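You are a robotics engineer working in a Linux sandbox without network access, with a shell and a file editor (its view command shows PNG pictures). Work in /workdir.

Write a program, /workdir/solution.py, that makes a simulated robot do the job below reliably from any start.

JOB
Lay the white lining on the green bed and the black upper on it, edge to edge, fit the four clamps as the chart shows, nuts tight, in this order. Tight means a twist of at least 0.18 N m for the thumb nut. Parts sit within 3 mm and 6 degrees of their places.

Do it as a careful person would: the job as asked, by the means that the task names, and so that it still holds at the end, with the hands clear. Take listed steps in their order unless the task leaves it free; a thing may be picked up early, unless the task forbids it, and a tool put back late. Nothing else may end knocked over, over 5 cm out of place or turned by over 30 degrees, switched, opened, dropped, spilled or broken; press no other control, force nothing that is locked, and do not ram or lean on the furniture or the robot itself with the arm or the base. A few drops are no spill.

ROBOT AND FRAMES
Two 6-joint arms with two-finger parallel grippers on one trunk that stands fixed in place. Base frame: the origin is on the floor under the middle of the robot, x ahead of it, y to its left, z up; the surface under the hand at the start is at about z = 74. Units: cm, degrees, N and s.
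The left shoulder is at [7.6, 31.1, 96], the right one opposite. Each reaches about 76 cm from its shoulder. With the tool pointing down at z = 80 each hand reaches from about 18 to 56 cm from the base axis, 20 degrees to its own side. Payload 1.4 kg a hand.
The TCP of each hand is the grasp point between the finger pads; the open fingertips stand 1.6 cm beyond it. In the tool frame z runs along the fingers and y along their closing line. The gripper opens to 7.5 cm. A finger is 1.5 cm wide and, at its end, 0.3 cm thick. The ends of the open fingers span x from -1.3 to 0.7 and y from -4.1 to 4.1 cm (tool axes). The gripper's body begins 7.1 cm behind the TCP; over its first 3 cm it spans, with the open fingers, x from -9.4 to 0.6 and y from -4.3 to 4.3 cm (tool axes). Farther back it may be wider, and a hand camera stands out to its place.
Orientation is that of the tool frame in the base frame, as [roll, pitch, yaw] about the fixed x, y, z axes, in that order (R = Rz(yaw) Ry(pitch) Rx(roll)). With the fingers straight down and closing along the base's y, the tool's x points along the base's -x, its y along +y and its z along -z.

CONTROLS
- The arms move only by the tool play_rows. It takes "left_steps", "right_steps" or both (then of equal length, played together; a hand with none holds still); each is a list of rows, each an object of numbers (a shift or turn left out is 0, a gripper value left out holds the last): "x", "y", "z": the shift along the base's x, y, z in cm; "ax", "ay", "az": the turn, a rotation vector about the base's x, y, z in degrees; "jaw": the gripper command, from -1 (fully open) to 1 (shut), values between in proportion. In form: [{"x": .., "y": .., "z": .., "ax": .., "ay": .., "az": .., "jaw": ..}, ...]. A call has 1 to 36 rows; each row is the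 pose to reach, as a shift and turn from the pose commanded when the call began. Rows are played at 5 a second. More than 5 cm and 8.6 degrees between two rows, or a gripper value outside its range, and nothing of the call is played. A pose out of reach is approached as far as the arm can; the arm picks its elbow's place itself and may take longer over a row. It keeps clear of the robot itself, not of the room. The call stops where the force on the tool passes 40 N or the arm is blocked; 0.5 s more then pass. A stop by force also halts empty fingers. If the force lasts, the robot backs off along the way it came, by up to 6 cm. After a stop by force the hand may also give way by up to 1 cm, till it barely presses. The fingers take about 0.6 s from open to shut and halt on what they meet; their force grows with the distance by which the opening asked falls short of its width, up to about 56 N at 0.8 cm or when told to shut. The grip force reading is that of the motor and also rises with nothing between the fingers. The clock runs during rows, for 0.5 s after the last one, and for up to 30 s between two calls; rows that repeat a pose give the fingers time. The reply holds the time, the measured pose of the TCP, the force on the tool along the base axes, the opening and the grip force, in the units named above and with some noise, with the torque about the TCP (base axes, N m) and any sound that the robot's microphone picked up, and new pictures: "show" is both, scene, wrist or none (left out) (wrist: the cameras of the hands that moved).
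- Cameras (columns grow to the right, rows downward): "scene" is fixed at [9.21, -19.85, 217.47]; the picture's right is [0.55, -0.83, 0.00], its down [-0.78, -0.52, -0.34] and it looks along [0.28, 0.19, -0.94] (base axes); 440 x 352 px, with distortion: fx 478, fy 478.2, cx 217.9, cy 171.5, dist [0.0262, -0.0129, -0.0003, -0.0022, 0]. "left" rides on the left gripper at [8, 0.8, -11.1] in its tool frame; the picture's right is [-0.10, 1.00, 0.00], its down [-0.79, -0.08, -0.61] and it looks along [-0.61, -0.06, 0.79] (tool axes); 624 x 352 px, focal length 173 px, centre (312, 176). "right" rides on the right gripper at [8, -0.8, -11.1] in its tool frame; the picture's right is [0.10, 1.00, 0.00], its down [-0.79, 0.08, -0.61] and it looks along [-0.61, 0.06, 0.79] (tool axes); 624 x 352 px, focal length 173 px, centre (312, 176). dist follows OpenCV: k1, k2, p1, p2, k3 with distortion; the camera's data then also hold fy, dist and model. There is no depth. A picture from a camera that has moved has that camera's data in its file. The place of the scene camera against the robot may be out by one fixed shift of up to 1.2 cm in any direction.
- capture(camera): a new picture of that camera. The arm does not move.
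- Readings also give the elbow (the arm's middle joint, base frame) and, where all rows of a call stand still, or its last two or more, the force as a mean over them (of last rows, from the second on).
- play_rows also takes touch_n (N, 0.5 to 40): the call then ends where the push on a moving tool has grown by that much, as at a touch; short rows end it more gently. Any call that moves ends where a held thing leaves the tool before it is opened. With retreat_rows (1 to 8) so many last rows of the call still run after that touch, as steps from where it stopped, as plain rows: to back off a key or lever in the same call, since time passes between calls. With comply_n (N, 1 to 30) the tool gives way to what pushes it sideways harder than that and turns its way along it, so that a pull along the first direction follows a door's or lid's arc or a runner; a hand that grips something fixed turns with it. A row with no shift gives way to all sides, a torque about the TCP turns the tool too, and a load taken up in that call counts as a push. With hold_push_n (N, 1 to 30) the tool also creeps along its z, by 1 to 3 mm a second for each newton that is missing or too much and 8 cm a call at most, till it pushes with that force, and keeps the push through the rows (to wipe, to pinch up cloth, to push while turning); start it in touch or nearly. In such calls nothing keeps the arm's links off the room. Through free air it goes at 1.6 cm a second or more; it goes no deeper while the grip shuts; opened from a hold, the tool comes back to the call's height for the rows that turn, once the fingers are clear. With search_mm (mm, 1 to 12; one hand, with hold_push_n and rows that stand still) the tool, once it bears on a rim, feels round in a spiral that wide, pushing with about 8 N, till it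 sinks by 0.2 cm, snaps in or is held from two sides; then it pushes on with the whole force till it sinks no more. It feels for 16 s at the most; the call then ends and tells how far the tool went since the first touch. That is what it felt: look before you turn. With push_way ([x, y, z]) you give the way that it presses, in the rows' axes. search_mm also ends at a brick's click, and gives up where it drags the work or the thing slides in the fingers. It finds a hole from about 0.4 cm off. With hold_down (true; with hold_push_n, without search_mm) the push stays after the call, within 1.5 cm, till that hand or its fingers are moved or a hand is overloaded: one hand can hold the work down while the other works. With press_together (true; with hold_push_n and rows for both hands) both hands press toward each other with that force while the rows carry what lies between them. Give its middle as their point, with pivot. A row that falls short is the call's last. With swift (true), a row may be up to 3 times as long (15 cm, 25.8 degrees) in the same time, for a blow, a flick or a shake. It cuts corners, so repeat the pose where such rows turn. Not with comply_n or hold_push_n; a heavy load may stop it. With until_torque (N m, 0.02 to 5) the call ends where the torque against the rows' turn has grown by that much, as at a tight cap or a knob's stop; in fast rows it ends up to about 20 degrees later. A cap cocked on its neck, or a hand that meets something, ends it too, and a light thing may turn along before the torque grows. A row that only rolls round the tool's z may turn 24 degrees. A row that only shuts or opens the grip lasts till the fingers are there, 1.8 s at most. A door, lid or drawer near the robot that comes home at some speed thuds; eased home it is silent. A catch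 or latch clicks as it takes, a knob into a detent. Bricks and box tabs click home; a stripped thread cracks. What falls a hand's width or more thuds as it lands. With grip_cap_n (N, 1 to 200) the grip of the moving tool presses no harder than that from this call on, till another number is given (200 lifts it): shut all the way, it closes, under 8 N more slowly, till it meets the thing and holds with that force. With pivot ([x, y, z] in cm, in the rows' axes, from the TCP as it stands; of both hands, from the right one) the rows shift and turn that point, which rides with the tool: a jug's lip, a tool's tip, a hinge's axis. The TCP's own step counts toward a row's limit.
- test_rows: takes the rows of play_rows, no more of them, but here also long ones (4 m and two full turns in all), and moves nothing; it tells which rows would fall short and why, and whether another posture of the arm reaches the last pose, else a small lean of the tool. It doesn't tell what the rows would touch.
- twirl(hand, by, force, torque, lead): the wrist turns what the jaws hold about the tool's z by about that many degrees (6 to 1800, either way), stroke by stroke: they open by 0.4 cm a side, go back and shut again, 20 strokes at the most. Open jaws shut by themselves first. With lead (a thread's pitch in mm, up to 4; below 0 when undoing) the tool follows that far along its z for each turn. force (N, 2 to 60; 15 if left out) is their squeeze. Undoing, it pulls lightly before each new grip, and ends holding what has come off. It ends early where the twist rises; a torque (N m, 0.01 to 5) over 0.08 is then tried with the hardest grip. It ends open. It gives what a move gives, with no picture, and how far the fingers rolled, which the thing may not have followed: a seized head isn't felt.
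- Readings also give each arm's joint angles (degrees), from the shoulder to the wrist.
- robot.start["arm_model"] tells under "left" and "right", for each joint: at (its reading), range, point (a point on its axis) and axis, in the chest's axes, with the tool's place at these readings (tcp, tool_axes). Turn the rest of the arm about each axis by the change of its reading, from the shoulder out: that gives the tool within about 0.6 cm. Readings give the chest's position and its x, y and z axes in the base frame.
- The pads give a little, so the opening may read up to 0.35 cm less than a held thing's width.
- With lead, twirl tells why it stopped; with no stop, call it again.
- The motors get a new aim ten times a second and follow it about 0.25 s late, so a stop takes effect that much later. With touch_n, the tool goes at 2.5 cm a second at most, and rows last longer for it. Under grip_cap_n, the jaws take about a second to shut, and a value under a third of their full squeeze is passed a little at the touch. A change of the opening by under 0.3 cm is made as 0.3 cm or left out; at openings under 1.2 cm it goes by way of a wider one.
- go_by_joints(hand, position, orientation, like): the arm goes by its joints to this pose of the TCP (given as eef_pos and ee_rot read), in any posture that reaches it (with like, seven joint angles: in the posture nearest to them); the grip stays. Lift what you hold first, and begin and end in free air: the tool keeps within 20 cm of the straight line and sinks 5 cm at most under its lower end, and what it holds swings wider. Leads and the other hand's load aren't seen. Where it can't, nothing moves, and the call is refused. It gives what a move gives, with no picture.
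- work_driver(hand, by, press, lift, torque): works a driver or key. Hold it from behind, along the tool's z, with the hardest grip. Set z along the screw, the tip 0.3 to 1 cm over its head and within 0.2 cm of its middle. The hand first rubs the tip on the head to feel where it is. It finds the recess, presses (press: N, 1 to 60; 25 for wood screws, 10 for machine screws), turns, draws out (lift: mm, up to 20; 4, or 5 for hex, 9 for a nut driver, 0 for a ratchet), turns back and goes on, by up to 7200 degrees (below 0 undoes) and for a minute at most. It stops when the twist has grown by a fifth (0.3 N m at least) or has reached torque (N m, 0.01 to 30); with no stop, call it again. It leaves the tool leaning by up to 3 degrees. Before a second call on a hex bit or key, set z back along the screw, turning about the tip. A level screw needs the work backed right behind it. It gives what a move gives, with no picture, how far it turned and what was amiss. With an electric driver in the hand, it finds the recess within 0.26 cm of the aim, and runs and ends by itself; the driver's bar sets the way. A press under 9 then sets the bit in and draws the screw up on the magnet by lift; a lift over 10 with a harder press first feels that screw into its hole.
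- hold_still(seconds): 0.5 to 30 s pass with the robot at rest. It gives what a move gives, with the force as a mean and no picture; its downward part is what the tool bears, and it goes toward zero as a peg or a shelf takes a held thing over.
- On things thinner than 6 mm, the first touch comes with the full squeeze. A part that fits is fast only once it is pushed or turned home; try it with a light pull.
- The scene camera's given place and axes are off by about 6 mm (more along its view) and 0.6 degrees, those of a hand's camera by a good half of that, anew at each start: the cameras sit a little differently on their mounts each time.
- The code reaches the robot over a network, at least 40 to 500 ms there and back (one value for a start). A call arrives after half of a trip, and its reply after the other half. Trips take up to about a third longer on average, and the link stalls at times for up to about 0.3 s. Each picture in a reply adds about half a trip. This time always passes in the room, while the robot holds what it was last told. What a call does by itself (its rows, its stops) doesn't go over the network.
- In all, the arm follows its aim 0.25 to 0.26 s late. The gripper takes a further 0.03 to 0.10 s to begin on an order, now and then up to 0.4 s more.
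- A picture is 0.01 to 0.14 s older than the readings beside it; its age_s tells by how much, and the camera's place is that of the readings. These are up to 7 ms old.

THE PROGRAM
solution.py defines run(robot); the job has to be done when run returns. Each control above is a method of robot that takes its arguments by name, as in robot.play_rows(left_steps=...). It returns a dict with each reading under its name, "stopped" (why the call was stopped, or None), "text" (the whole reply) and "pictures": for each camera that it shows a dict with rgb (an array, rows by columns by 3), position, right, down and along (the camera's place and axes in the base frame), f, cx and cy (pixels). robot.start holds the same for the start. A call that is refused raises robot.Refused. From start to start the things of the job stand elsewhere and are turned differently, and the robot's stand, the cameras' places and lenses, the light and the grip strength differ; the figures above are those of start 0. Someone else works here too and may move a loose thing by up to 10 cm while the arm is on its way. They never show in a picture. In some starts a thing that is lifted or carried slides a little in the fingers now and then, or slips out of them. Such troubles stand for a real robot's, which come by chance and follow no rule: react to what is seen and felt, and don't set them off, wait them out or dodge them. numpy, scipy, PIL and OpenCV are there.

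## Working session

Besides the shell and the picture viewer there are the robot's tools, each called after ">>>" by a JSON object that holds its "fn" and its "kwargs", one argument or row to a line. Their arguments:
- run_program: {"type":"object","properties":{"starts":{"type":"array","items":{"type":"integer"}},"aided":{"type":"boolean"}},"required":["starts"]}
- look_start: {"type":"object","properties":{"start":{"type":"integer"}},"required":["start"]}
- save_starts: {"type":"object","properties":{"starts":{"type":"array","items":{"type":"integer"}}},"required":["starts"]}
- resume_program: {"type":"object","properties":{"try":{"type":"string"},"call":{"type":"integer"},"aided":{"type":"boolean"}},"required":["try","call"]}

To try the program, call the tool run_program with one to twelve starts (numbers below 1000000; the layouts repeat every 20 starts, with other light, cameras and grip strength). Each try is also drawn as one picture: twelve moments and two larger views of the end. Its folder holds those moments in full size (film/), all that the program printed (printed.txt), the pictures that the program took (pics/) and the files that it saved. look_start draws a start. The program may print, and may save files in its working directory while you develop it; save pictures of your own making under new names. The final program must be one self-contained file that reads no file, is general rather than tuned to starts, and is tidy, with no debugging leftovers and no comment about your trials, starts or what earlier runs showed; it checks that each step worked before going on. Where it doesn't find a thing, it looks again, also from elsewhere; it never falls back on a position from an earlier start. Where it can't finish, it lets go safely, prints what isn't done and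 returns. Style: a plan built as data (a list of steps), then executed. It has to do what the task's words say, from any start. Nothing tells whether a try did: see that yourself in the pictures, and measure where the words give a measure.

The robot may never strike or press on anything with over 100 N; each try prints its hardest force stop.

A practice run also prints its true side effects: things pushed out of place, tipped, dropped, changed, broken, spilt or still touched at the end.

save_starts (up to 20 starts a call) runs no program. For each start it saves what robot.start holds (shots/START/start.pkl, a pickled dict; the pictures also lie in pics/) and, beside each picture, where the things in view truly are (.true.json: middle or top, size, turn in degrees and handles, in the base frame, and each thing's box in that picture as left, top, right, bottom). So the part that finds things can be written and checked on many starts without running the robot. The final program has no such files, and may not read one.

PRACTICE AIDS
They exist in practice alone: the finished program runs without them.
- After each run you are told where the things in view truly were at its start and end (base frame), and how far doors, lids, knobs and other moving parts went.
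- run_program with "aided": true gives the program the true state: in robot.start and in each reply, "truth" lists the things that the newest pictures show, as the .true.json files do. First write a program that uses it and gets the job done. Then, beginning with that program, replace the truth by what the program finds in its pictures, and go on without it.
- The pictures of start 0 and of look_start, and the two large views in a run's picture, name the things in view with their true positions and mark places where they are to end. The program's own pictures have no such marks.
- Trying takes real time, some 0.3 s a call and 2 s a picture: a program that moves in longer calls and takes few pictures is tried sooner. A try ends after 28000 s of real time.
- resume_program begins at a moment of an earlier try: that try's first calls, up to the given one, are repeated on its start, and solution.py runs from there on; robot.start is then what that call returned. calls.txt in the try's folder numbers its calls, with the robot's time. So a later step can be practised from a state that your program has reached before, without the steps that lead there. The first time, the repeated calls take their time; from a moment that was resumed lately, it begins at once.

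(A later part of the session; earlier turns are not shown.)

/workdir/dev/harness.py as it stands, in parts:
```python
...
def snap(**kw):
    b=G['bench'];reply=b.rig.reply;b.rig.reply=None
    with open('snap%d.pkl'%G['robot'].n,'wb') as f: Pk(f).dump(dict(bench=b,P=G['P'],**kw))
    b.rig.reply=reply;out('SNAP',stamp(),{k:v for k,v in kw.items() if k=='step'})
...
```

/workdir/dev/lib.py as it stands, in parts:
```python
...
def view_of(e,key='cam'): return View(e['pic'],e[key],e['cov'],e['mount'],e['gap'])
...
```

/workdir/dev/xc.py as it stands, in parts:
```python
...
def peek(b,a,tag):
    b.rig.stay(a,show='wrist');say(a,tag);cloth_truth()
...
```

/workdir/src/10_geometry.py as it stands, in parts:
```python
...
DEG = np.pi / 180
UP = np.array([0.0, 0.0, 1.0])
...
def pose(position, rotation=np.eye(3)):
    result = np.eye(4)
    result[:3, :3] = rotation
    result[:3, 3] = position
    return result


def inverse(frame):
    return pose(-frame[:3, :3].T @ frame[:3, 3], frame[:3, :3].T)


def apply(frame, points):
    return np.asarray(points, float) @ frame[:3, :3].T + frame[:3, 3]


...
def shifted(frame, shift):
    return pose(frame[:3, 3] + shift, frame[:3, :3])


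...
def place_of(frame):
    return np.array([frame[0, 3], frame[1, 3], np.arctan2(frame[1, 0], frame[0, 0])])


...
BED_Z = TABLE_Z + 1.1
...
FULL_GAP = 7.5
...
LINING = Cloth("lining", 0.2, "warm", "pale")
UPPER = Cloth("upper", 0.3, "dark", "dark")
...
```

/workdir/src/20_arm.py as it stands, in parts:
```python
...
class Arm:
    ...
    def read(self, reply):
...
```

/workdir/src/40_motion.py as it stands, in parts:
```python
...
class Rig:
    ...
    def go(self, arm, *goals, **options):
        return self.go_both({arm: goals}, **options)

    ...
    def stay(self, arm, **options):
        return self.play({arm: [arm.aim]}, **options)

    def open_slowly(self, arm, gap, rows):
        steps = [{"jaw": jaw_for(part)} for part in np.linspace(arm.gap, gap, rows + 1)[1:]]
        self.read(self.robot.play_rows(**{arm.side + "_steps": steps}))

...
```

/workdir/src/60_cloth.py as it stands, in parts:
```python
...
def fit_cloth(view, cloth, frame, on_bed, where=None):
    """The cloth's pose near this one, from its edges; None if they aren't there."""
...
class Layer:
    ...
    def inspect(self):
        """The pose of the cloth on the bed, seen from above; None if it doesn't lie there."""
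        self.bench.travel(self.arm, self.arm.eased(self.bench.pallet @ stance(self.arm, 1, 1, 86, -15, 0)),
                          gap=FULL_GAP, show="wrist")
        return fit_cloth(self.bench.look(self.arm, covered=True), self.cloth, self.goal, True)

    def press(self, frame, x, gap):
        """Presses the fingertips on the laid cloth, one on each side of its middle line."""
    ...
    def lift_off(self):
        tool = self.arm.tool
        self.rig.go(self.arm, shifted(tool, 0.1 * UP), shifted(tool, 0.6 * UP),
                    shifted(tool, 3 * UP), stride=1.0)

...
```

```bash
cd /workdir && cat build.py dev/harness.py dev/xc.py dev/x6.py dev/x7.py dev/last.sh dev/lib.py dev/mont.py; cat dev/e10.py dev/e11.py dev/e8.py
```

```text
import sys,glob
parts=sorted(glob.glob('/workdir/src/*.py'))
if len(sys.argv)>1 and sys.argv[1]!='final':
    parts=[p for p in parts if p.split('/')[-1]<sys.argv[1]]+sys.argv[2:]
open('/workdir/solution.py','w').write(''.join(open(p).read() for p in parts))


# ================================================================ development harness
import pickle, time, traceback, io
np.set_printoptions(precision=2,suppress=True,linewidth=220)
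def out(*a):
    with open('out.txt','a') as f: print(*a,file=f)
class Logged:
    def __init__(s,robot,base=0):
        s._r=robot;s.n=base;s.start=robot.start;s.Refused=robot.Refused;s.t0=time.time();s.last=robot.start;s.truth=robot.start.get('truth',[]);s.calls=[]
    def __getattr__(s,name):
        f=getattr(s._r,name)
        def g(**kw):
            r=f(**kw);s.n+=1
            if 'time_s' in r: s.last=r
            if r.get('truth') and r.get('pictures'): s.truth=r['truth']
            extra=[l[:260] for l in r['text'].split('\n') if l and not l.startswith(('left_','right_','time_s','chest','left joints','right joints','pictures','left picture','right picture'))]
            if extra or r.get('stopped'): out('   !',s.n,name,r.get('stopped'),extra)
            return r
        return g
class Pk(pickle.Pickler):
    def persistent_id(s,o):
        if isinstance(o,Logged): return 'ROBOT'
        if isinstance(o,(type,Kind,Cloth)) or callable(o):
            for k,v in globals().items():
                if v is o: return k
class Upk(pickle.Unpickler):
    def persistent_load(s,k): return G['robot'] if k=='ROBOT' else globals()[k]
G={'views':[]}
def stamp(): r=G['robot'];return '%d t%.0f w%.0f'%(r.n,r.last['time_s'],time.time()-r.t0)
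def snap(**kw):
    b=G['bench'];reply=b.rig.reply;b.rig.reply=None
    with open('snap%d.pkl'%G['robot'].n,'wb') as f: Pk(f).dump(dict(bench=b,P=G['P'],**kw))
    b.rig.reply=reply;out('SNAP',stamp(),{k:v for k,v in kw.items() if k=='step'})
def say(arm,tag='',*more):
    T=arm.tool;Q=inverse(G['bench'].pallet)@T if G['bench'].pallet is not None else T
    out(stamp(),tag,arm.side[0],Q[:3,3],'yaw %.1f tilt'%(yaw_of(Q)/DEG),Q[:2,2]/DEG,'F',arm.force,'M',arm.moment,'gap',arm.gap,arm.grip,*more)
def truths(name): return [t for t in G['robot'].truth if name in t['name']]
def to_world(frame): return G['bench'].pallet@inverse(flat_pose(G['P'],0))@frame
def true_frame(t): return to_world(flat_pose([*t['centre'][:2],t['yaw']*DEG+np.pi],t['centre'][2]-t['size'][2]/2)@pose([0.1*('clamp' in t['name']),0,0]))
def true_part(kind,near):
    ts=truths('finger clamp' if kind is CLAMP else 'thumb nut')
    if ts: return min(ts,key=lambda t:np.linalg.norm(true_frame(t)[:3,3]-near))
OWN=np.array([(9.3,-10.9),(9.3,10.9),(-8.8,4.8),(-8.8,-4.8)])
def cloth_truth():
    for t in truths('junior'):
        c=np.array(t['own_corners'])
        if abs(t['centre'][1]-G['P'][1])<15: out('      TRUE',t['name'][7:],(c[:,:2]-G['P'][:2]-OWN).round(1).tolist(),c[:,2],'top',t['top_z'],'open',t['lies_open'],'c',(np.array(t['centre'][:2])-G['P'][:2]-[1,0]).round(1))
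def true_place(name):
    c=np.array(truths(name)[0]['own_corners'])[:,:2];m=OWN.mean(0);s=(OWN-m).T@(c-c.mean(0))
    yaw=np.arctan2(s[0,1]-s[1,0],s[0,0]+s[1,1]);return to_world(flat_pose(np.r_[c.mean(0)-turn([0,0,yaw])[:2,:2]@m,yaw],0))
def brief(step): return '%s %s'%(step[:3].round(2),(step[3:]/DEG).round(1))
_look=Bench.look
def look(self,arm,view=None,*a,**kw):
    view=view or self.rig.view(arm);C0=view.camera;cov=view.covariance;n=len(arm.sightings)
    v=_look(self,arm,view,*a,**kw)
    say(arm,'look','| cam moved',brief(difference(v.camera,C0)),'used' if len(arm.sightings)>n else 'UNUSED')
    G["robot"].truth=G["robot"].truth
    G['views'].append(dict(n=G['robot'].n,side=arm.side,pic=dict(rgb=v.rgb.astype(np.uint8),f=v.focal,cx=v.centre[0],cy=v.centre[1]),prior=C0,cov=cov,cam=v.camera,mount=v.mount,gap=arm.gap,truth=G['robot'].truth,P=G['P'],pallet=self.pallet,joints=arm.joints,play=arm.play,errors=arm.errors))
    return v
Bench.look=look
def setup(robot):
    if robot.start['time_s']>1:
        tr_,call=open('/workdir/dev/resume.txt').read().split()[:2]
        G['robot']=Logged(robot,int(call))
        st=Upk(open('/workdir/runs/%s/snap%s.pkl'%(tr_,call),'rb')).load()
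        G['bench'],G['P']=st['bench'],st['P'];G['bench'].rig.reply=robot.start
        return st
    G['robot']=Logged(robot);G['bench']=Bench(Rig(G['robot']));G['P']=np.zeros(3)
    for t in robot.start.get('truth',[]):
        if 'lining' in t['name']: G['P']=np.array([t['centre'][0]+2.5,t['centre'][1]-31.48,0])
        if 'upper' in t['name']: G['P']=np.array([t['centre'][0]+2.5,t['centre'][1]+31.52,0])
    return {}
def run(robot):
    st=setup(robot)
    try: experiment(G['bench'],st)
    except Exception: out(traceback.format_exc()[-1500:])
    out('END',stamp())
    pickle.dump(G['views'],open('views.pkl','wb'))
def rel(frame,goal):
    if frame is None: return 'NONE'
    e=place_of(inverse(goal)@frame);return '(%.2f %.2f %.1f) miss %.2f'%(e[0],e[1],e[2]/DEG,cloth_miss(frame,goal))
def peek(b,a,tag):
    b.rig.stay(a,show='wrist');say(a,tag);cloth_truth()
def spread(b,a,shift,g0,g1,n,**o):
    aims=[shifted(a.aim,np.array(shift)*(k+1)/n) for k in range(n)]
    rows=[row_to(x,a.aim,g0+(g1-g0)*(k+1)/n) for k,x in enumerate(aims)]
    a.aim=aims[-1];b.rig.read(b.rig.robot.play_rows(**{a.side+'_steps':rows+rows[-1:]},**o))
import os
def variant(first):
    return max(int(d[:3]) for d in os.listdir('/workdir/runs') if d[:3].isdigit() and os.path.exists('/workdir/runs/'+d+'/film.png'))+1-first
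_fc=fit_cloth
def fit_cloth(view,cloth,frame,on_bed,*a):
    f=_fc(view,cloth,frame,on_bed,*a)
    if on_bed: out('      seen',cloth.name,rel(f,G['bench'].pallet));cloth_truth()
    return f
def touch(b,a,F,x,gap,depth=1.2):
    G_=a.eased(F@tool_pose([x-0.3,0,TIP],-a.sign*0*DEG))
    b.travel(a,shifted(G_,[0,0,3]),gap=gap)
    b.rig.go(a,shifted(G_,[0,0,0.8]));b.rig.trim(a,G_,within=0.12,tries=2)
    b.rig.go(a,shifted(G_,[0,0,-depth]),stride=0.5,pressing=True);say(a,'press')
def experiment(b,st):
    L=st['L'];a=L.arm;rig=b.rig;b.laid=[]
    seen=L.inspect()
    for x,g0,g1 in ((-4.5,6.2,7.5),(-6.5,6.5,7.5)):
        touch(b,a,seen,x,g0);peek(b,a,'pressed')
        spread(b,a,[0,0,0],g0,g1,4);peek(b,a,'spread')
        rig.go(a,shifted(a.tool,[0,0,0.6]),shifted(a.tool,[0,0,3]),stride=1.0)
        seen=L.inspect();say(a,'laid',rel(seen,L.goal));cloth_truth();snap(L=L)
def experiment(b,st):
    L=st['L'];a=L.arm;rig=b.rig;b.laid=[]
    seen=L.inspect()
    L.smooth(seen);seen=L.inspect()
    L.slide(seen,L.goal);seen=L.inspect();b.laid.append((L.cloth,seen));snap()
    L=Layer(b,UPPER)
    F=L.approach();a=L.arm;out('found',rel(F,true_place('upper')),'xp',L.pinch_x)
    ok=L.pinch(F,PINCH_PUSH);say(a,'pinched',ok);snap(L=L)
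    aim=L.goal
    for k in range(3):
        seen=L.draw_down(aim);snap(L=L,aim=aim)
        if cloth_miss(seen,L.goal)<0.15 or k==2: break
        L.lift_again(aim);aim=L.goal@inverse(seen)@aim
#!/bin/bash
# usage: last.sh [npics] [side]
d=$(ls -d /workdir/runs/* | tail -1); echo $d; cat $d/out.txt | cut -c1-${W:-330}; tail -n 8 $d/printed.txt | cut -c1-300
if [ -n "$1" ]; then python3 /workdir/dev/mont.py /workdir/v/m.png 2 1 $(ls $d/pics/*${2}.png | tail -$1); fi
import pickle,numpy as np,glob,json,sys,time
exec(''.join(open(p).read() for p in sorted(glob.glob('/workdir/src/*.py'))))
np.set_printoptions(precision=2,suppress=True,linewidth=200)
def surveys():
    for f in sorted(glob.glob('/workdir/runs/02[78]_*/views.pkl')):
        d=pickle.load(open(f,'rb'))
        if len(d['log'])>5: yield f.split('/')[-2],d
def view_of(e,key='cam'): return View(e['pic'],e[key],e['cov'],e['mount'],e['gap'])
def true_frame(t):
    return flat_pose([*t['centre'][:2],t['yaw']*DEG+np.pi],t['centre'][2]-t['size'][2]/2)@pose([0.1*('clamp' in t['name']),0,0])
def tile(v,c,half=30,K=5,marks=(),label='',gamma=0.8):
    x0,y0=np.round(np.array(c)-half).astype(int)
    im=cv2.warpAffine(v.rgb.astype(np.uint8)[:,:,::-1],np.float32([[K,0,-x0*K+0.],[0,K,-y0*K+0.]]),(int(2*half*K),int(2*half*K)),flags=cv2.INTER_CUBIC)
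    im=(255*(im/255.)**gamma).astype(np.uint8)
    for px,col in marks:
        for q in (np.array(px)-[x0,y0])*K: cv2.circle(im,tuple(np.round(np.clip(q,-1e4,1e4)).astype(int)),1,col,-1)
    cv2.putText(im,label,(2,12),0,0.4,(0,255,255),1)
    return im
def sheet(tiles,cols,path='/workdir/v/m.png'):
    tiles=list(tiles)
    while len(tiles)%cols: tiles.append(tiles[0]*0)
    cv2.imwrite(path,np.vstack([np.hstack(tiles[k:k+cols]) for k in range(0,len(tiles),cols)]))
import sys,cv2,numpy as np
def mont(files,out,cols=2,scale=1.5,crop=None):
    ims=[]
    for f in files:
        im=cv2.imread(f) if isinstance(f,str) else f
        if crop: im=im[crop[1]:crop[3],crop[0]:crop[2]]
        im=cv2.resize(im,None,fx=scale,fy=scale,interpolation=cv2.INTER_CUBIC)
        if isinstance(f,str): cv2.putText(im,f.split('/')[-1][:-4],(3,14),0,0.5,(0,255,255),1)
        ims.append(im)
    H=max(i.shape[0] for i in ims);W=max(i.shape[1] for i in ims)
    ims=[cv2.copyMakeBorder(i,0,H-i.shape[0],0,W-i.shape[1],0) for i in ims]
    while len(ims)%cols: ims.append(np.zeros_like(ims[0]))
    cv2.imwrite(out,np.vstack([np.hstack(ims[i:i+cols]) for i in range(0,len(ims),cols)]))
if __name__=='__main__':
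    out,cols,scale=sys.argv[1],int(sys.argv[2]),float(sys.argv[3])
    a=sys.argv[4:];crop=None
    if ',' in a[0]: crop=[int(v) for v in a[0].split(',')];a=a[1:]
    mont(a,out,cols,scale,crop)

def near(rig,n,p): return min(truth(rig,n),key=lambda t:np.linalg.norm(np.array(t['centre'][:2])-p[:2]))
def brief(t): return {k:v for k,v in t.items() if k not in('box','size','name')}
def experiment(robot,rig,L,R,P,tr):
    a=L;H=pose([0,0,0],np.diag([-1.,1,-1]))
    def N(): rig.stay(a,show='wrist');out('     ',brief(near(rig,'nut',a.tool[:3,3])),'held',(a.tool@H)[:3,3])
    c=np.array([45.72,10.8,76.82]);b=a.bearing(c);y0=yaw_of(a.tool)
    def at(yaw,z): return tool_pose([c[0],c[1],z],yaw)
    def arc(y0,y1,z,st=21):
        n=int(np.ceil(abs(y1-y0)/(st*DEG)));return [at(y0+(y1-y0)*(k+1)/n,z) for k in range(n)]
    z=78.7
    def stroke(y0,y1,z,gap,hold,st=21,**o):
        aims,runs=rig.route(a,arc(y0,y1,z,st),3.5,True);ok=rig.play({a:[a.aim]+aims},gap=gap,hold=hold,swift=True,**o)
        if gap>3: a.infer_aim(runs)
    c[:2]=45.85,10.88
    y1=-30*DEG;stroke(y0,y1,z,4,0);say(rig,a,'back');y0=y1;N()
    rig.stay(a,gap=0,hold=1);say(rig,a,'shut')
    for k in range(12):
        y0-=(2 if k<6 else 8)*DEG;rig.go(a,at(y0,z),pressing=True,hold=2);say(rig,a,'tight lag %.1f'%(a.lag[5]/DEG))
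        if k%2:N()
    rig.stay(a,gap=4,hold=1);rig.go(a,at(y0,z+4));N()

def near(rig,n,p): return min(truth(rig,n),key=lambda t:np.linalg.norm(np.array(t['centre'][:2])-p[:2]))
def experiment(robot,rig,L,R,P,tr):
    a=L;H=tr['H'];seat=tr['seat'];stud=np.array([45.8,10.85])
    def N(tag):
        say(rig,a,tag);t=near(rig,'nut',a.tool[:3,3]);out('     nut',np.array(t['centre'][:2])-stud,t['centre'][2]-0.7,t['tilt'],t['yaw'],'held',(a.tool@H)[:3,3]-seat[:3,3])
    for off in (0.45,0.33,0.24,0.16,0.08):
        S=shifted(seat,[off,0,0])
        goal=lambda z,d=0:shifted(S,[0,0,z])@flat_pose([0,0,d*DEG],0)@inverse(H)
        rig.go(a,goal(STUD_TOP_Z+1.5),goal(STUD_TOP_Z+0.6));rig.trim(a,S,H,within=0.05);say(rig,a,'hover %.2f'%off)
        rig.play({a:[shifted(a.aim,[0,0,-k*0.4]) for k in range(1,5)]},hold=2,show='wrist');N('down')
        rig.go(a,*[goal(STUD_TOP_Z-0.9,-d) for d in range(7,92,7)],pressing=True,show='wrist');N('turned')
        z0=a.tool[2,3]
        rig.go(a,goal(STUD_TOP_Z+1.2,-91),stride=0.5,pressing=True,hold=2,show='wrist');N('pulled')
        if a.tool[2,3]-z0<0.5: out('ENGAGED',off);break

def near(rig,n,p): return min(truth(rig,n),key=lambda t:np.linalg.norm(np.array(t['centre'][:2])-p[:2]))
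def brief(t): return {k:v for k,v in t.items() if k not in('box','size','name')}
def experiment(robot,rig,L,R,P,tr):
    rig.go(R,tool_pose([36,-30,88],0),gap=7.5)
    a=L
    rig.go(a,tool_pose([44,34,88],40*DEG),show='wrist');cl=near(rig,'clamp',np.array([55.5,37.9]));out(brief(cl))
    yaw=wrapped(cl['yaw']*DEG+np.pi)
    F=flat_pose([*cl['centre'][:2],yaw],TABLE_Z);G=a.eased(tool_pose(apply(F,[-0.8,0,TIP+0.4]),yaw))
    rig.go(a,a.eased(shifted(G,[0,0,3])),hold=1,gap=4.5,show='wrist');say(rig,a,'over');out(brief(near(rig,'clamp',a.tool[:3,3])))
    rig.go(a,G,stride=1,hold=1);say(rig,a,'down')
    rig.stay(a,gap=0,hold=1,show='wrist');say(rig,a,'shut')
    rig.go(a,a.eased(shifted(a.tool,[-2,0,5])),tool_pose([38,20,84],0),show='wrist');say(rig,a,'lifted')
    t=near(rig,'clamp',a.tool[:3,3]);out(brief(t))
    Hc=flat_pose([*t['centre'][:2],t['yaw']*DEG+np.pi],t['centre'][2]-0.8);H=inverse(a.tool)@Hc;out(H)
    seat=flat_pose(P,0)@flat_pose(SEATS[2],0);out('seat',seat[:2,3])
    goal=lambda z:shifted(seat,[0,0,z])@inverse(H)
    rig.go(a,goal(STUD_TOP_Z+3),goal(STUD_TOP_Z+0.7),hold=1,show='wrist');say(rig,a,'hover');out(brief(near(rig,'clamp',a.tool[:3,3])),(a.tool@H)[:3,3]);snap(rig,P,tr)
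    ok=rig.trim(a,seat,H,show='wrist');say(rig,a,'trim %s'%ok);out(brief(near(rig,'clamp',a.tool[:3,3])),(a.tool@H)[:3,3]);snap(rig,P,tr)
    rig.stay(a,hold=10,hold_push_n=8,search_mm=4,show='wrist');say(rig,a,'search');out(brief(near(rig,'clamp',a.tool[:3,3])),(a.tool@H)[:3,3]);snap(rig,P,tr)
```

View /workdir/start0/pics/000_scene.png

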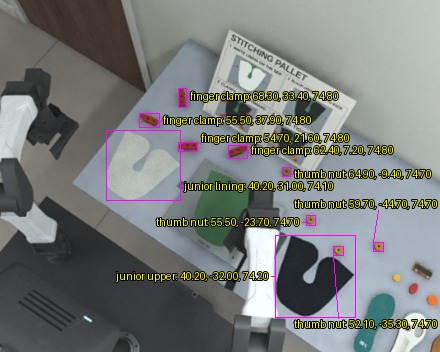

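```bash
cd /workdir && W=260 dev/last.sh | tail -70
```

```text
/workdir/runs/039_start1
41 t127 w2 look l [ 1.01  0.86 86.07] yaw -15.2 tilt [0.03 0.08] F [ 1.9 -2.2 -1.7] M [ 0.02 -0.07  0.02] gap 7.5 0.0 | cam moved [ 0.03 -0.03 -0.14] [ 0.1 -0.   0.1] used
      seen lining (0.78 0.21 -1.8) miss 1.13
      TRUE lining [[0.2, -0.0], [0.3, 0.4], [0.5, -0.0], [0.6, 0.8]] [75.2 75.2 75.5 75.2] top 76.0 open 1.0 c [0.4 0.2]
49 t140 w29 look l [ 0.91  0.8  85.73] yaw -15.1 tilt [0.02 0.25] F [-5.6  5.5 -0.9] M [-0.03 -0.11  0.04] gap 7.48 0.0 | cam moved [ 0.05 -0.    0.  ] [-0.1 -0.2  0. ] used
      seen lining (0.39 -0.82 0.8) miss 1.04
      TRUE lining [[0.4, -0.6], [0.2, -0.7], [0.3, -1.0], [0.5, -0.7]] [75.2 75.2 75.3 75.2] top 75.7 open 1.0 c [ 0.3 -0.8]
   ! 53 capture None ['taken']
53 t145 w40 look l [ 2.71 -0.73 76.69] yaw 0.7 tilt [-0.28  0.07] F [-2.6  1.7  8.9] M [ 0.22 -0.03  0.06] gap 7.45 0.0 | cam moved [0.05 0.11 0.18] [-0.   0.1 -0.1] UNUSED
      seen lining (0.40 -0.82 0.8) miss 1.04
      TRUE lining [[0.4, -0.6], [0.2, -0.7], [0.3, -1.0], [0.5, -0.7]] [75.2 75.2 75.3 75.2] top 75.7 open 1.0 c [ 0.3 -0.8]
   ! 57 capture None ['taken']
57 t149 w54 look l [ 2.22  0.01 76.75] yaw -0.2 tilt [-2.66  0.15] F [ 2.7 -4.6  8. ] M [ 0.18 -0.16  0.01] gap 7.45 0.1 | cam moved [ 0.17 -0.05  0.1 ] [-0.1 -0.3  0.1] UNUSED
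      seen lining (0.02 -0.20 -0.2) miss 0.24
      TRUE lining [[-0.1, -0.2], [-0.0, -0.2], [-0.0, -0.2], [-0.0, 0.1]] [75.2 75.2 75.3 75.2] top 75.7 open 1.0 c [-0.1 -0.2]
   ! 61 capture None ['taken']
61 t153 w70 look l [ 2.2   0.22 76.75] yaw -0.1 tilt [-3.02  0.47] F [ 2.5 -1.9  8.1] M [-0.13 -0.13 -0.02] gap 7.45 0.1 | cam moved [0.11 0.07 0.17] [-0.   0.2  0.1] UNUSED
      seen lining (-0.17 0.28 -0.7) miss 0.46
      TRUE lining [[-0.2, 0.2], [-0.2, 0.2], [-0.1, 0.1], [-0.1, 0.4]] [75.2 75.2 75.3 75.2] top 75.7 open 1.0 c [-0.2  0.2]
   ! 65 capture None ['taken']
65 t156 w81 look l [ 2.19  0.18 76.73] yaw 0.8 tilt [-3.15  0.4 ] F [-1.9  3.7  8.8] M [-0.11 -0.04 -0.03] gap 7.45 0.0 | cam moved [0.06 0.03 0.19] [0.2 0.  0.1] UNUSED
      seen lining (-0.16 0.26 -0.6) miss 0.41
      TRUE lining [[-0.2, 0.2], [-0.2, 0.1], [-0.2, 0.1], [-0.1, 0.4]] [75.2 75.2 75.3 75.2] top 75.7 open 1.0 c [-0.2  0.2]
   ! 69 capture None ['taken']
69 t160 w91 look l [ 2.16  0.11 76.74] yaw 1.6 tilt [-3.09  0.45] F [ 1.3  2.4 10.3] M [-0.17 -0.13 -0.13] gap 7.45 0.0 | cam moved [0.08 0.12 0.19] [0.1 0.2 0. ] UNUSED
      seen lining (-0.17 0.24 -0.4) miss 0.37
      TRUE lining [[-0.2, 0.2], [-0.3, 0.1], [-0.2, -0.0], [-0.1, 0.4]] [75.2 75.2 75.3 75.2] top 75.7 open 1.0 c [-0.2  0.2]
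   ! 73 capture None ['taken']
73 t163 w102 look l [ 2.21  0.04 76.73] yaw 2.1 tilt [-3.05  0.32] F [-2.2  4.4  9.7] M [-0.13 -0.05 -0.09] gap 7.45 0.1 | cam moved [0.08 0.14 0.21] [ 0.   0.3 -0. ] UNUSED
      seen lining (-0.19 0.01 1.4) miss 0.52
      TRUE lining [[-0.0, 0.3], [-0.4, 0.1], [-0.3, -0.2], [-0.0, 0.1]] [75.2 75.2 75.3 75.2] top 75.7 open 1.0 c [-0.3  0.1]
78 t170 w117 look l [ 1.25  0.95 85.97] yaw -14.5 tilt [-0.04 -0.11] F [ 5.  -3.6 -1.3] M [-0.09  0.01  0.05] gap 7.48 0.0 | cam moved [ 0.05  0.02 -0.09] [ 0.1 -0.1 -0. ] used
      seen lining (-0.30 0.05 0.5) miss 0.42
      TRUE lining [[-0.2, 0.2], [-0.3, 0.1], [-0.3, -0.0], [-0.2, 0.3]] [75.2 75.2 75.3 75.2] top 75.7 open 1.0 c [-0.3  0.1]
SNAP 78 t170 w117 {}
79 t173 w122 look l [-3.87 21.19 96.2 ] yaw -1.5 tilt [0.41 0.47] F [ 3.  -2.5  2.2] M [-0.04 -0.06  0.03] gap 7.48 0.1 | cam moved [ 0.02 -0.01 -0.02] [0.  0.  0.1] used
79 t173 w122 look r [ -4.66 -16.74  96.18] yaw -1.2 tilt [-0.05  0.14] F [-4.8 -4.1 -3.8] M [ 0.1  -0.11  0.07] gap 7.5 0.1 | cam moved [0.09 0.02 0.07] [ 0.2 -0.4 -0.1] used
81 t181 w131 look r [ -8.38 -31.37  81.53] yaw 89.8 tilt [-0.2  -0.07] F [ 3.4  3.1 -1.5] M [0.   0.09 0.  ] gap 4.0 0.1 | cam moved [0. 0. 0.] [0. 0. 0.] UNUSED
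found (0.02 0.00 -0.5) miss 0.15 xp -6.75
88 t197 w171 pinched r [  5.97 -31.82  92.59] yaw 89.8 tilt [32.75 -0.2 ] F [-3.1  1.1 -0.7] M [ 0.09  0.16 -0.01] gap 0.39 14.3 True
SNAP 88 t197 w171 {}
90 t206 w198 look r [-5.    0.32 78.43] yaw 90.2 tilt [16.11  0.53] F [-2.7 -3.8  1.9] M [ 0.06 -0.12 -0.04] gap 0.39 14.3 | cam moved [-0.08  0.07 -0.01] [-0.1  0.2  0.1] used
      seen upper (0.35 0.14 -2.4) miss 0.84
      TRUE lining [[-0.3, 0.2], [-0.4, 0.1], [-0.3, -0.0], [-0.2, 0.2]] [75.2 75.2 75.2 75.2] top 75.5 open 1.0 c [-0.3  0.1]
      TRUE upper [[-0.0, -0.1], [0.7, -0.4], [2.5, -0.7], [1.6, 1.4]] [75.5 75.5 75.5 76.4] top 78.1 open 1.0 c [0.6 0.1]
SNAP 90 t206 w198 {}
93 t215 w229 look r [-5.35 -0.2  78.29] yaw 92.4 tilt [15.83  0.65] F [-1.3 -2.7  2.4] M [ 0.04 -0.09 -0.04] gap 0.39 14.9 | cam moved [-0.04  0.03  0.01] [-0.   0.1  0.1] used
      seen upper (0.10 -0.25 -0.6) miss 0.42
      TRUE lining [[-0.3, 0.2], [-0.4, 0.1], [-0.3, -0.0], [-0.2, 0.2]] [75.2 75.2 75.2 75.3] top 75.4 open 1.0 c [-0.4  0.1]
      TRUE upper [[0.1, -0.2], [0.2, -0.5], [2.2, -1.4], [1.5, 0.8]] [75.5 75.5 75.4 76.3] top 77.9 open 1.0 c [ 0.4 -0.3]
SNAP 93 t215 w229 {}
96 t225 w252 look r [-5.45 -0.02 78.32] yaw 92.9 tilt [15.89  1.19] F [-1.6 -3.9  2.8] M [ 0.07 -0.07 -0.01] gap 0.39 14.8 | cam moved [-0.    0.02  0.01] [-0.1  0.1  0. ] used
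      seen upper (0.04 -0.13 -0.9) miss 0.35
      TRUE lining [[-0.3, 0.2], [-0.4, 0.1], [-0.4, -0.0], [-0.3, 0.3]] [75.2 75.2 75.2 75.3] top 75.4 open 1.0 c [-0.4  0.1]
      TRUE upper [[-0.1, -0.2], [0.1, -0.3], [2.1, -1.4], [1.4, 1.1]] [75.5 75.5 75.4 76.4] top 77.9 open 1.0 c [ 0.3 -0.1]
SNAP 96 t225 w252 {}
END 96 t225 w252
```

View /workdir/v/m.png

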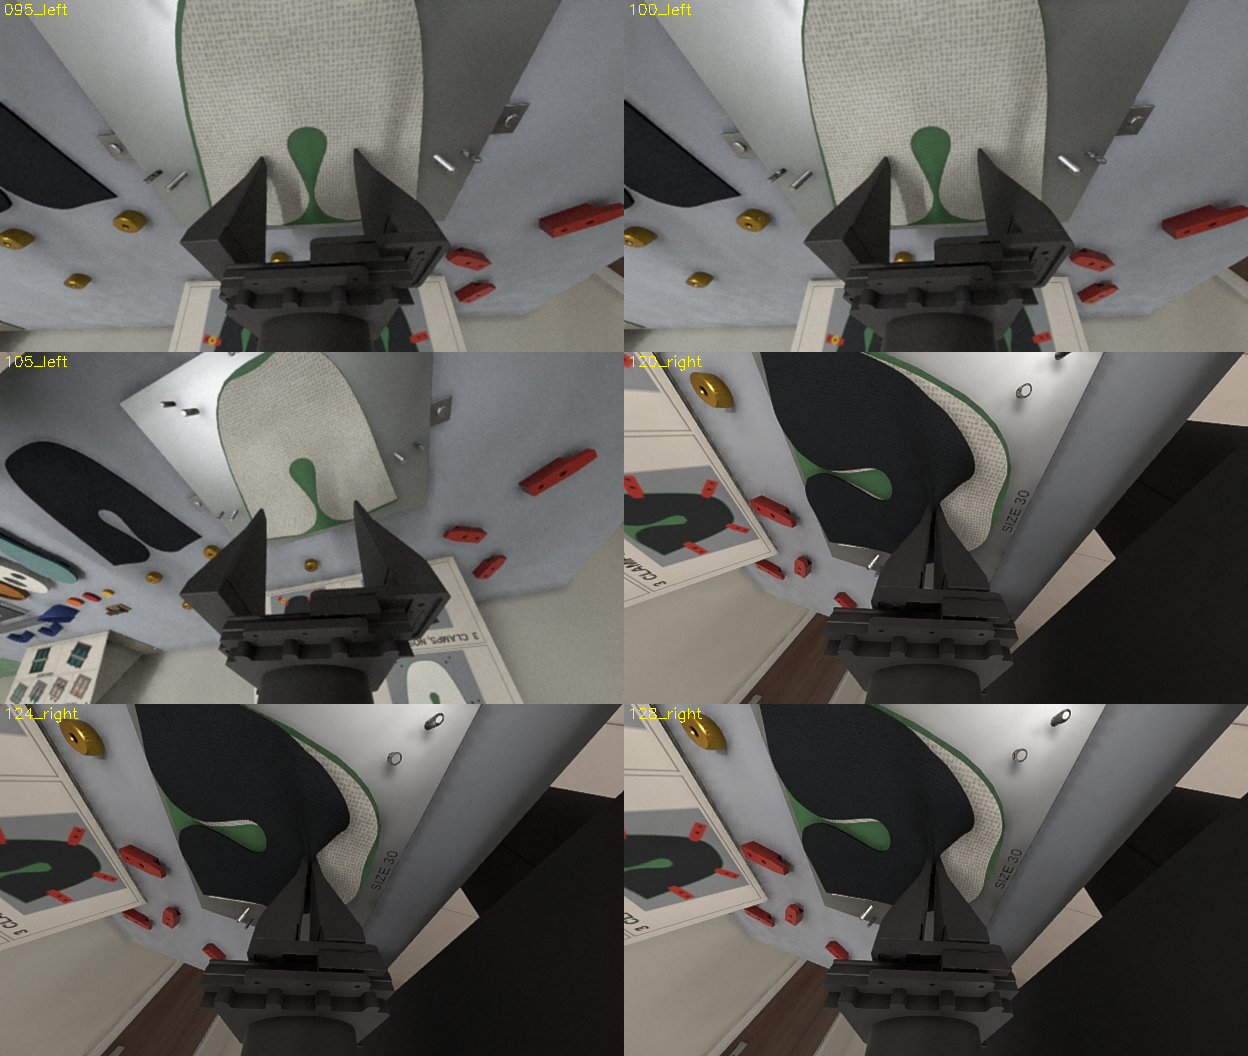

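```bash
cd /workdir && echo "039_start1 96" > dev/resume.txt && cat > dev/x8.py <<'E'
def experiment(b,st):
    L=st['L'];a=L.arm;rig=b.rig
    rig.stay(a,hold=3,gap=1.5);peek(b,a,'opened')
    rig.go(a, shifted(a.tool, 3 * UP), shifted(a.tool, [2, 0, 8]),stride=1.0)
    seen=L.inspect();snap(L=L,seen=seen)
    L.press(seen,-6,6.2);peek(b,a,'pressed');rig.open_slowly(a,FULL_GAP,4);peek(b,a,'spread');L.lift_off()
    seen=L.inspect();snap(L=L,seen=seen)
E
python3 build.py 70 dev/harness.py dev/xc.py dev/x8.py
```

```text
(no output)
```

>>> {"fn": "resume_program", "kwargs": {
  "try": "039_start1",
  "call": 96,
  "aided": true
}}

```text
start 1: the program ran to its end; ended at 248 s after 12 calls; force stops 0; side effects: none; picture: runs/040_start1/film.png
truly, at the start (base frame, cm): junior lining middle [30.2, 31.0, 74.1], its own corners [[38.5, 20.1, 74.1], [38.5, 41.9, 74.1], [20.4, 35.8, 74.1], [20.4, 26.2, 74.1]], 100% lying open; junior upper middle [30.2, -32.0, 74.2], its own corners [[38.5, -42.9, 74.2], [38.5, -21.1, 74.2], [20.4, -27.2, 74.2], [20.4, -36.8, 74.2]], 100% lying open; finger clamp middle [63.4, 26.4, 74.8], turned -21.0 degrees; finger clamp middle [52.5, 20.3, 74.8], turned 63.0 degrees; finger clamp middle [51.6, 8.0, 74.8], turned -14.0 degrees; finger clamp middle [45.0, 29.9, 74.8], turned -57.0 degrees; thumb nut middle [41.8, -21.5, 74.7], turned 72.0 degrees; thumb nut middle [51.4, -5.9, 74.7], turned -49.0 degrees; thumb nut middle [43.7, -37.9, 74.7], turned 90.0 degrees; thumb nut middle [54.7, -39.3, 74.7], turned -81.0 degrees; left insole middle [29.3, -53.7, 75.2], turned -90.0 degrees; left midsole middle [29.3, -63.5, 74.7], turned -90.0 degrees; side pad middle [44.5, -53.5, 74.4], turned -90.0 degrees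; ball pad middle [44.5, -59.0, 74.4], turned -90.0 degrees; heel cushion middle [44.5, -65.0, 74.4], turned -90.0 degrees; shank middle [50.7, -59.0, 75.2], turned 0.0 degrees
truly, at the end (base frame, cm): junior lining middle [33.3, -0.5, 75.2], its own corners [[41.7, -11.2, 75.2], [41.5, 10.4, 75.2], [23.5, 4.1, 75.2], [23.6, -5.2, 75.2]], 100% lying open; junior upper middle [33.7, -0.8, 75.5], its own corners [[42.0, -11.7, 75.5], [42.0, 10.0, 75.5], [24.1, 3.8, 75.6], [23.9, -5.6, 75.6]], 100% lying open; finger clamp middle [63.4, 26.4, 74.8], turned -21.0 degrees; finger clamp middle [52.5, 20.3, 74.8], turned 63.0 degrees; finger clamp middle [51.6, 8.0, 74.8], turned -14.0 degrees; finger clamp middle [45.0, 29.9, 74.8], turned -57.0 degrees; thumb nut middle [41.8, -21.5, 74.7], turned 72.0 degrees; thumb nut middle [51.4, -5.9, 74.7], turned -49.0 degrees; thumb nut middle [43.7, -37.9, 74.7], turned 90.0 degrees; thumb nut middle [54.7, -39.3, 74.7], turned -81.0 degrees; chart middle [67.0, -1.8, 87.3], turned -92.0 degrees
```

```bash
cd /workdir && W=200 dev/last.sh 4 right
```

```text
/workdir/runs/040_start1
98 t228 w9 opened r [-5.51 -0.14 78.23] yaw 92.9 tilt [15.22  1.06] F [-1.52 -2.11  1.6 ] M [-0.03 -0.08  0.01] gap 1.48 0.2
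      TRUE lining [[-0.3, 0.2], [-0.4, 0.1], [-0.4, -0.0], [-0.3, 0.2]] [75.2 75.2 75.2 75.3] top 75.4 open 1.0 c [-0.4  0.1]
      TRUE upper [[0.1, -0.3], [0.3, -0.2], [2.1, -1.1], [1.4, 0.6]] [75.5 75.5 75.5 76.3] top 77.8 open 1.0 c [ 0.5 -0.2]
100 t236 w20 look r [ 0.84 -0.87 85.95] yaw 15.1 tilt [-0.06 -0.03] F [-4.9 -4.1 -0.4] M [ 0.   -0.09  0.  ] gap 7.48 0.0 | cam moved [-0.01  0.   -0.03] [-0.  -0.   0.1] used
      seen upper (0.05 -0.20 -0.1) miss 0.24
      TRUE lining [[-0.4, 0.2], [-0.5, 0.1], [-0.4, -0.0], [-0.3, 0.2]] [75.2 75.2 75.2 75.2] top 75.7 open 1.0 c [-0.4  0.1]
      TRUE upper [[-0.1, -0.3], [-0.0, -0.2], [0.2, -0.4], [-0.0, -0.1]] [75.5 75.5 75.6 75.7] top 76.1 open 1.0 c [ 0.  -0.2]
SNAP 100 t236 w20 {}
104 t242 w29 pressed r [-5.61 -0.19 76.95] yaw -0.2 tilt [0.2  0.18] F [-1.91 -2.47  8.07] M [-0.1  -0.04  0.02] gap 6.16 0.0
      TRUE lining [[-0.4, 0.2], [-0.5, 0.1], [-0.4, -0.0], [-0.3, 0.2]] [75.2 75.2 75.2 75.2] top 75.4 open 1.0 c [-0.4  0.1]
      TRUE upper [[-0.1, -0.3], [-0.0, -0.2], [0.2, -0.4], [-0.0, -0.1]] [75.5 75.5 75.5 75.5] top 75.7 open 1.0 c [ 0.  -0.2]
106 t244 w35 spread r [-5.63  0.19 77.  ] yaw -0.3 tilt [-0.13  1.22] F [-1.77 -1.35  9.04] M [-0.29 -0.07 -0.05] gap 7.48 0.1
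      TRUE lining [[-0.3, 0.2], [-0.5, -0.0], [-0.4, -0.1], [-0.3, -0.0]] [75.2 75.2 75.2 75.2] top 75.3 open 1.0 c [-0.4 -0. ]
      TRUE upper [[-0.0, -0.3], [-0.0, -0.4], [0.2, -0.5], [-0.0, -0.3]] [75.5 75.5 75.5 75.5] top 75.7 open 1.0 c [ 0.  -0.3]
108 t248 w40 look r [ 0.77 -1.15 85.65] yaw 14.9 tilt [-0.24 -0.18] F [-6.  -4.9 -1.1] M [ 0.07 -0.04 -0.06] gap 7.5 0.0 | cam moved [ 0.02 -0.01 -0.  ] [-0.  -0.1  0. ] used
      seen upper (0.11 -0.31 0.1) miss 0.34
      TRUE lining [[-0.3, 0.2], [-0.5, -0.0], [-0.4, -0.2], [-0.3, 0.1]] [75.2 75.2 75.2 75.2] top 75.6 open 1.0 c [-0.4 -0. ]
      TRUE upper [[-0.0, -0.3], [-0.0, -0.4], [0.2, -0.5], [-0.0, -0.3]] [75.5 75.5 75.6 75.6] top 76.0 open 1.0 c [ 0.  -0.3]
SNAP 108 t248 w40 {}
END 108 t248 w40
```

```bash
cd /workdir && cat > dev/t_splay.py <<'E'
exec(open('/workdir/dev/lib.py').read())
OWN=np.array([(9.3,-10.9),(9.3,10.9),(-8.8,4.8),(-8.8,-4.8)])
for f in sorted(glob.glob('/workdir/runs/03[3-9]_*/views.pkl')+glob.glob('/workdir/runs/040_*/views.pkl')):
    for e in pickle.load(open(f,'rb')):
        v=view_of(e);P=e['pallet'];Q=inverse(P)@v.tool
        if not(Q[2,3]>84 and abs(Q[0,3]-1)<2 and abs(Q[1,3])<3): continue
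        ts=[t for t in e['truth'] if 'junior' in t['name'] and abs(t['centre'][1]-e['P'][1])<15]
        if not ts: continue
        t=ts[-1];cl=UPPER if 'upper' in t['name'] else LINING
        g=P@pose(UP*(BED_Z+0.2*(cl is UPPER)))
        F=fit_cloth(v,cl,g,True)
        if F is None: print('none');continue
        H=[fit_cloth(v,cl,F,True,lambda p:p[:,1]*s>0) for s in(-1,1)]
        c=np.array(t['own_corners'])[:,:2]-e['P'][:2]-OWN
        if any(h is None for h in H): print('half none');continue
        est=np.array([(apply(inverse(P)@H[int(o[1]>0)],[*o,0])[:2]-o) for o in OWN])
        print(f.split('/')[-2],e['n'],cl.name,'whole',place_of(inverse(P)@F)/[1,1,DEG],'halves',[(place_of(inverse(P)@h)/[1,1,DEG]).round(2).tolist() for h in H],'\n    est',est.round(1).tolist(),'\n    true',c.round(1).tolist(),t['top_z'])
E
python3 dev/t_splay.py
```

```text
033_start1 42 lining whole [ 0.81  0.43 -6.44] halves [[0.91, 0.37, -6.4], [1.26, 0.28, -0.99]] 
    est [[-0.4, -0.6], [1.4, 0.1], [1.3, 0.4], [0.4, 1.4]] 
    true [[-0.4, -0.5], [1.1, 0.1], [1.6, 0.5], [0.8, 1.9]] 77.8
034_start1 39 lining whole [ 1.22  0.22 -2.02] halves [[1.29, 0.18, -2.22], [1.18, 0.27, 0.04]] 
    est [[0.9, -0.2], [1.2, 0.3], [1.2, 0.3], [1.1, 0.5]] 
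    true [[0.6, -0.0], [0.8, 0.4], [1.0, -0.0], [1.0, 0.8]] 76.0
035_start1 39 lining whole [ 0.78  0.25 -2.  ] halves [[1.03, 0.17, -1.45], [0.74, 0.28, 0.33]] 
    est [[0.7, -0.1], [0.7, 0.3], [0.7, 0.2], [0.9, 0.4]] 
    true [[0.2, -0.0], [0.4, 0.4], [0.6, -0.0], [0.6, 0.9]] 76.0
036_start1 40 lining whole [ 1.19  0.22 -2.02] halves [[1.44, 0.13, -1.19], [1.15, 0.28, 0.22]] 
    est [[1.2, -0.1], [1.1, 0.3], [1.1, 0.2], [1.3, 0.3]] 
    true [[0.6, -0.0], [0.7, 0.4], [1.0, -0.0], [1.0, 0.8]] 76.0
037_start1 40 lining whole [ 0.78  0.21 -1.95] halves [[0.9, 0.18, -1.92], [0.71, 0.24, 0.53]] 
    est [[0.5, -0.1], [0.6, 0.3], [0.7, 0.2], [0.7, 0.5]] 
    true [[0.2, -0.0], [0.3, 0.4], [0.5, -0.0], [0.6, 0.8]] 76.0
038_start1 41 lining whole [ 0.76  0.2  -1.81] halves [[0.95, 0.14, -1.75], [0.74, 0.25, 0.21]] 
    est [[0.6, -0.1], [0.7, 0.3], [0.7, 0.2], [0.8, 0.4]] 
    true [[0.2, -0.0], [0.3, 0.4], [0.5, -0.0], [0.6, 0.8]] 76.0
038_start1 50 lining whole [ 0.61  0.17 -1.  ] halves [[0.72, 0.15, -0.79], [0.58, 0.14, -0.53]] 
    est [[0.6, 0.0], [0.7, 0.1], [0.6, 0.2], [0.7, 0.3]] 
    true [[0.3, 0.1], [0.5, 0.1], [0.5, 0.1], [0.5, 0.5]] 75.7
038_start1 60 lining whole [ 0.55 -0.05 -0.5 ] halves [[0.6, -0.04, -0.11], [0.51, -0.07, -0.47]] 
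    est [[0.6, -0.1], [0.6, -0.1], [0.6, -0.0], [0.6, -0.0]] 
    true [[0.4, 0.1], [0.5, -0.1], [0.4, -0.1], [0.5, 0.1]] 75.6
039_start1 41 lining whole [ 0.78  0.21 -1.82] halves [[0.89, 0.17, -2.07], [0.73, 0.24, 0.37]] 
    est [[0.5, -0.2], [0.7, 0.3], [0.7, 0.2], [0.7, 0.5]] 
    true [[0.2, -0.0], [0.3, 0.4], [0.5, -0.0], [0.6, 0.8]] 76.0
half none
039_start1 78 lining whole [-0.3   0.05  0.52] halves [[-0.31, 0.02, 0.96], [-0.33, 0.08, -0.05]] 
    est [[-0.1, 0.2], [-0.3, 0.1], [-0.3, 0.1], [-0.2, -0.1]] 
    true [[-0.2, 0.2], [-0.3, 0.1], [-0.3, -0.0], [-0.2, 0.3]] 75.7
040_start1 100 upper whole [ 0.05 -0.2  -0.14] halves [[-0.0, -0.15, -0.46], [0.08, -0.25, 0.74]] 
    est [[-0.1, -0.2], [-0.1, -0.1], [0.0, -0.4], [-0.0, -0.1]] 
    true [[-0.1, -0.3], [-0.0, -0.2], [0.2, -0.4], [-0.0, -0.1]] 76.1
040_start1 108 upper whole [ 0.11 -0.31  0.1 ] halves [[-0.02, -0.23, -0.27], [0.05, -0.37, 0.58]] 
    est [[-0.1, -0.3], [-0.1, -0.3], [0.0, -0.5], [-0.0, -0.2]] 
    true [[-0.0, -0.3], [-0.0, -0.4], [0.2, -0.5], [-0.0, -0.3]] 76.0
```

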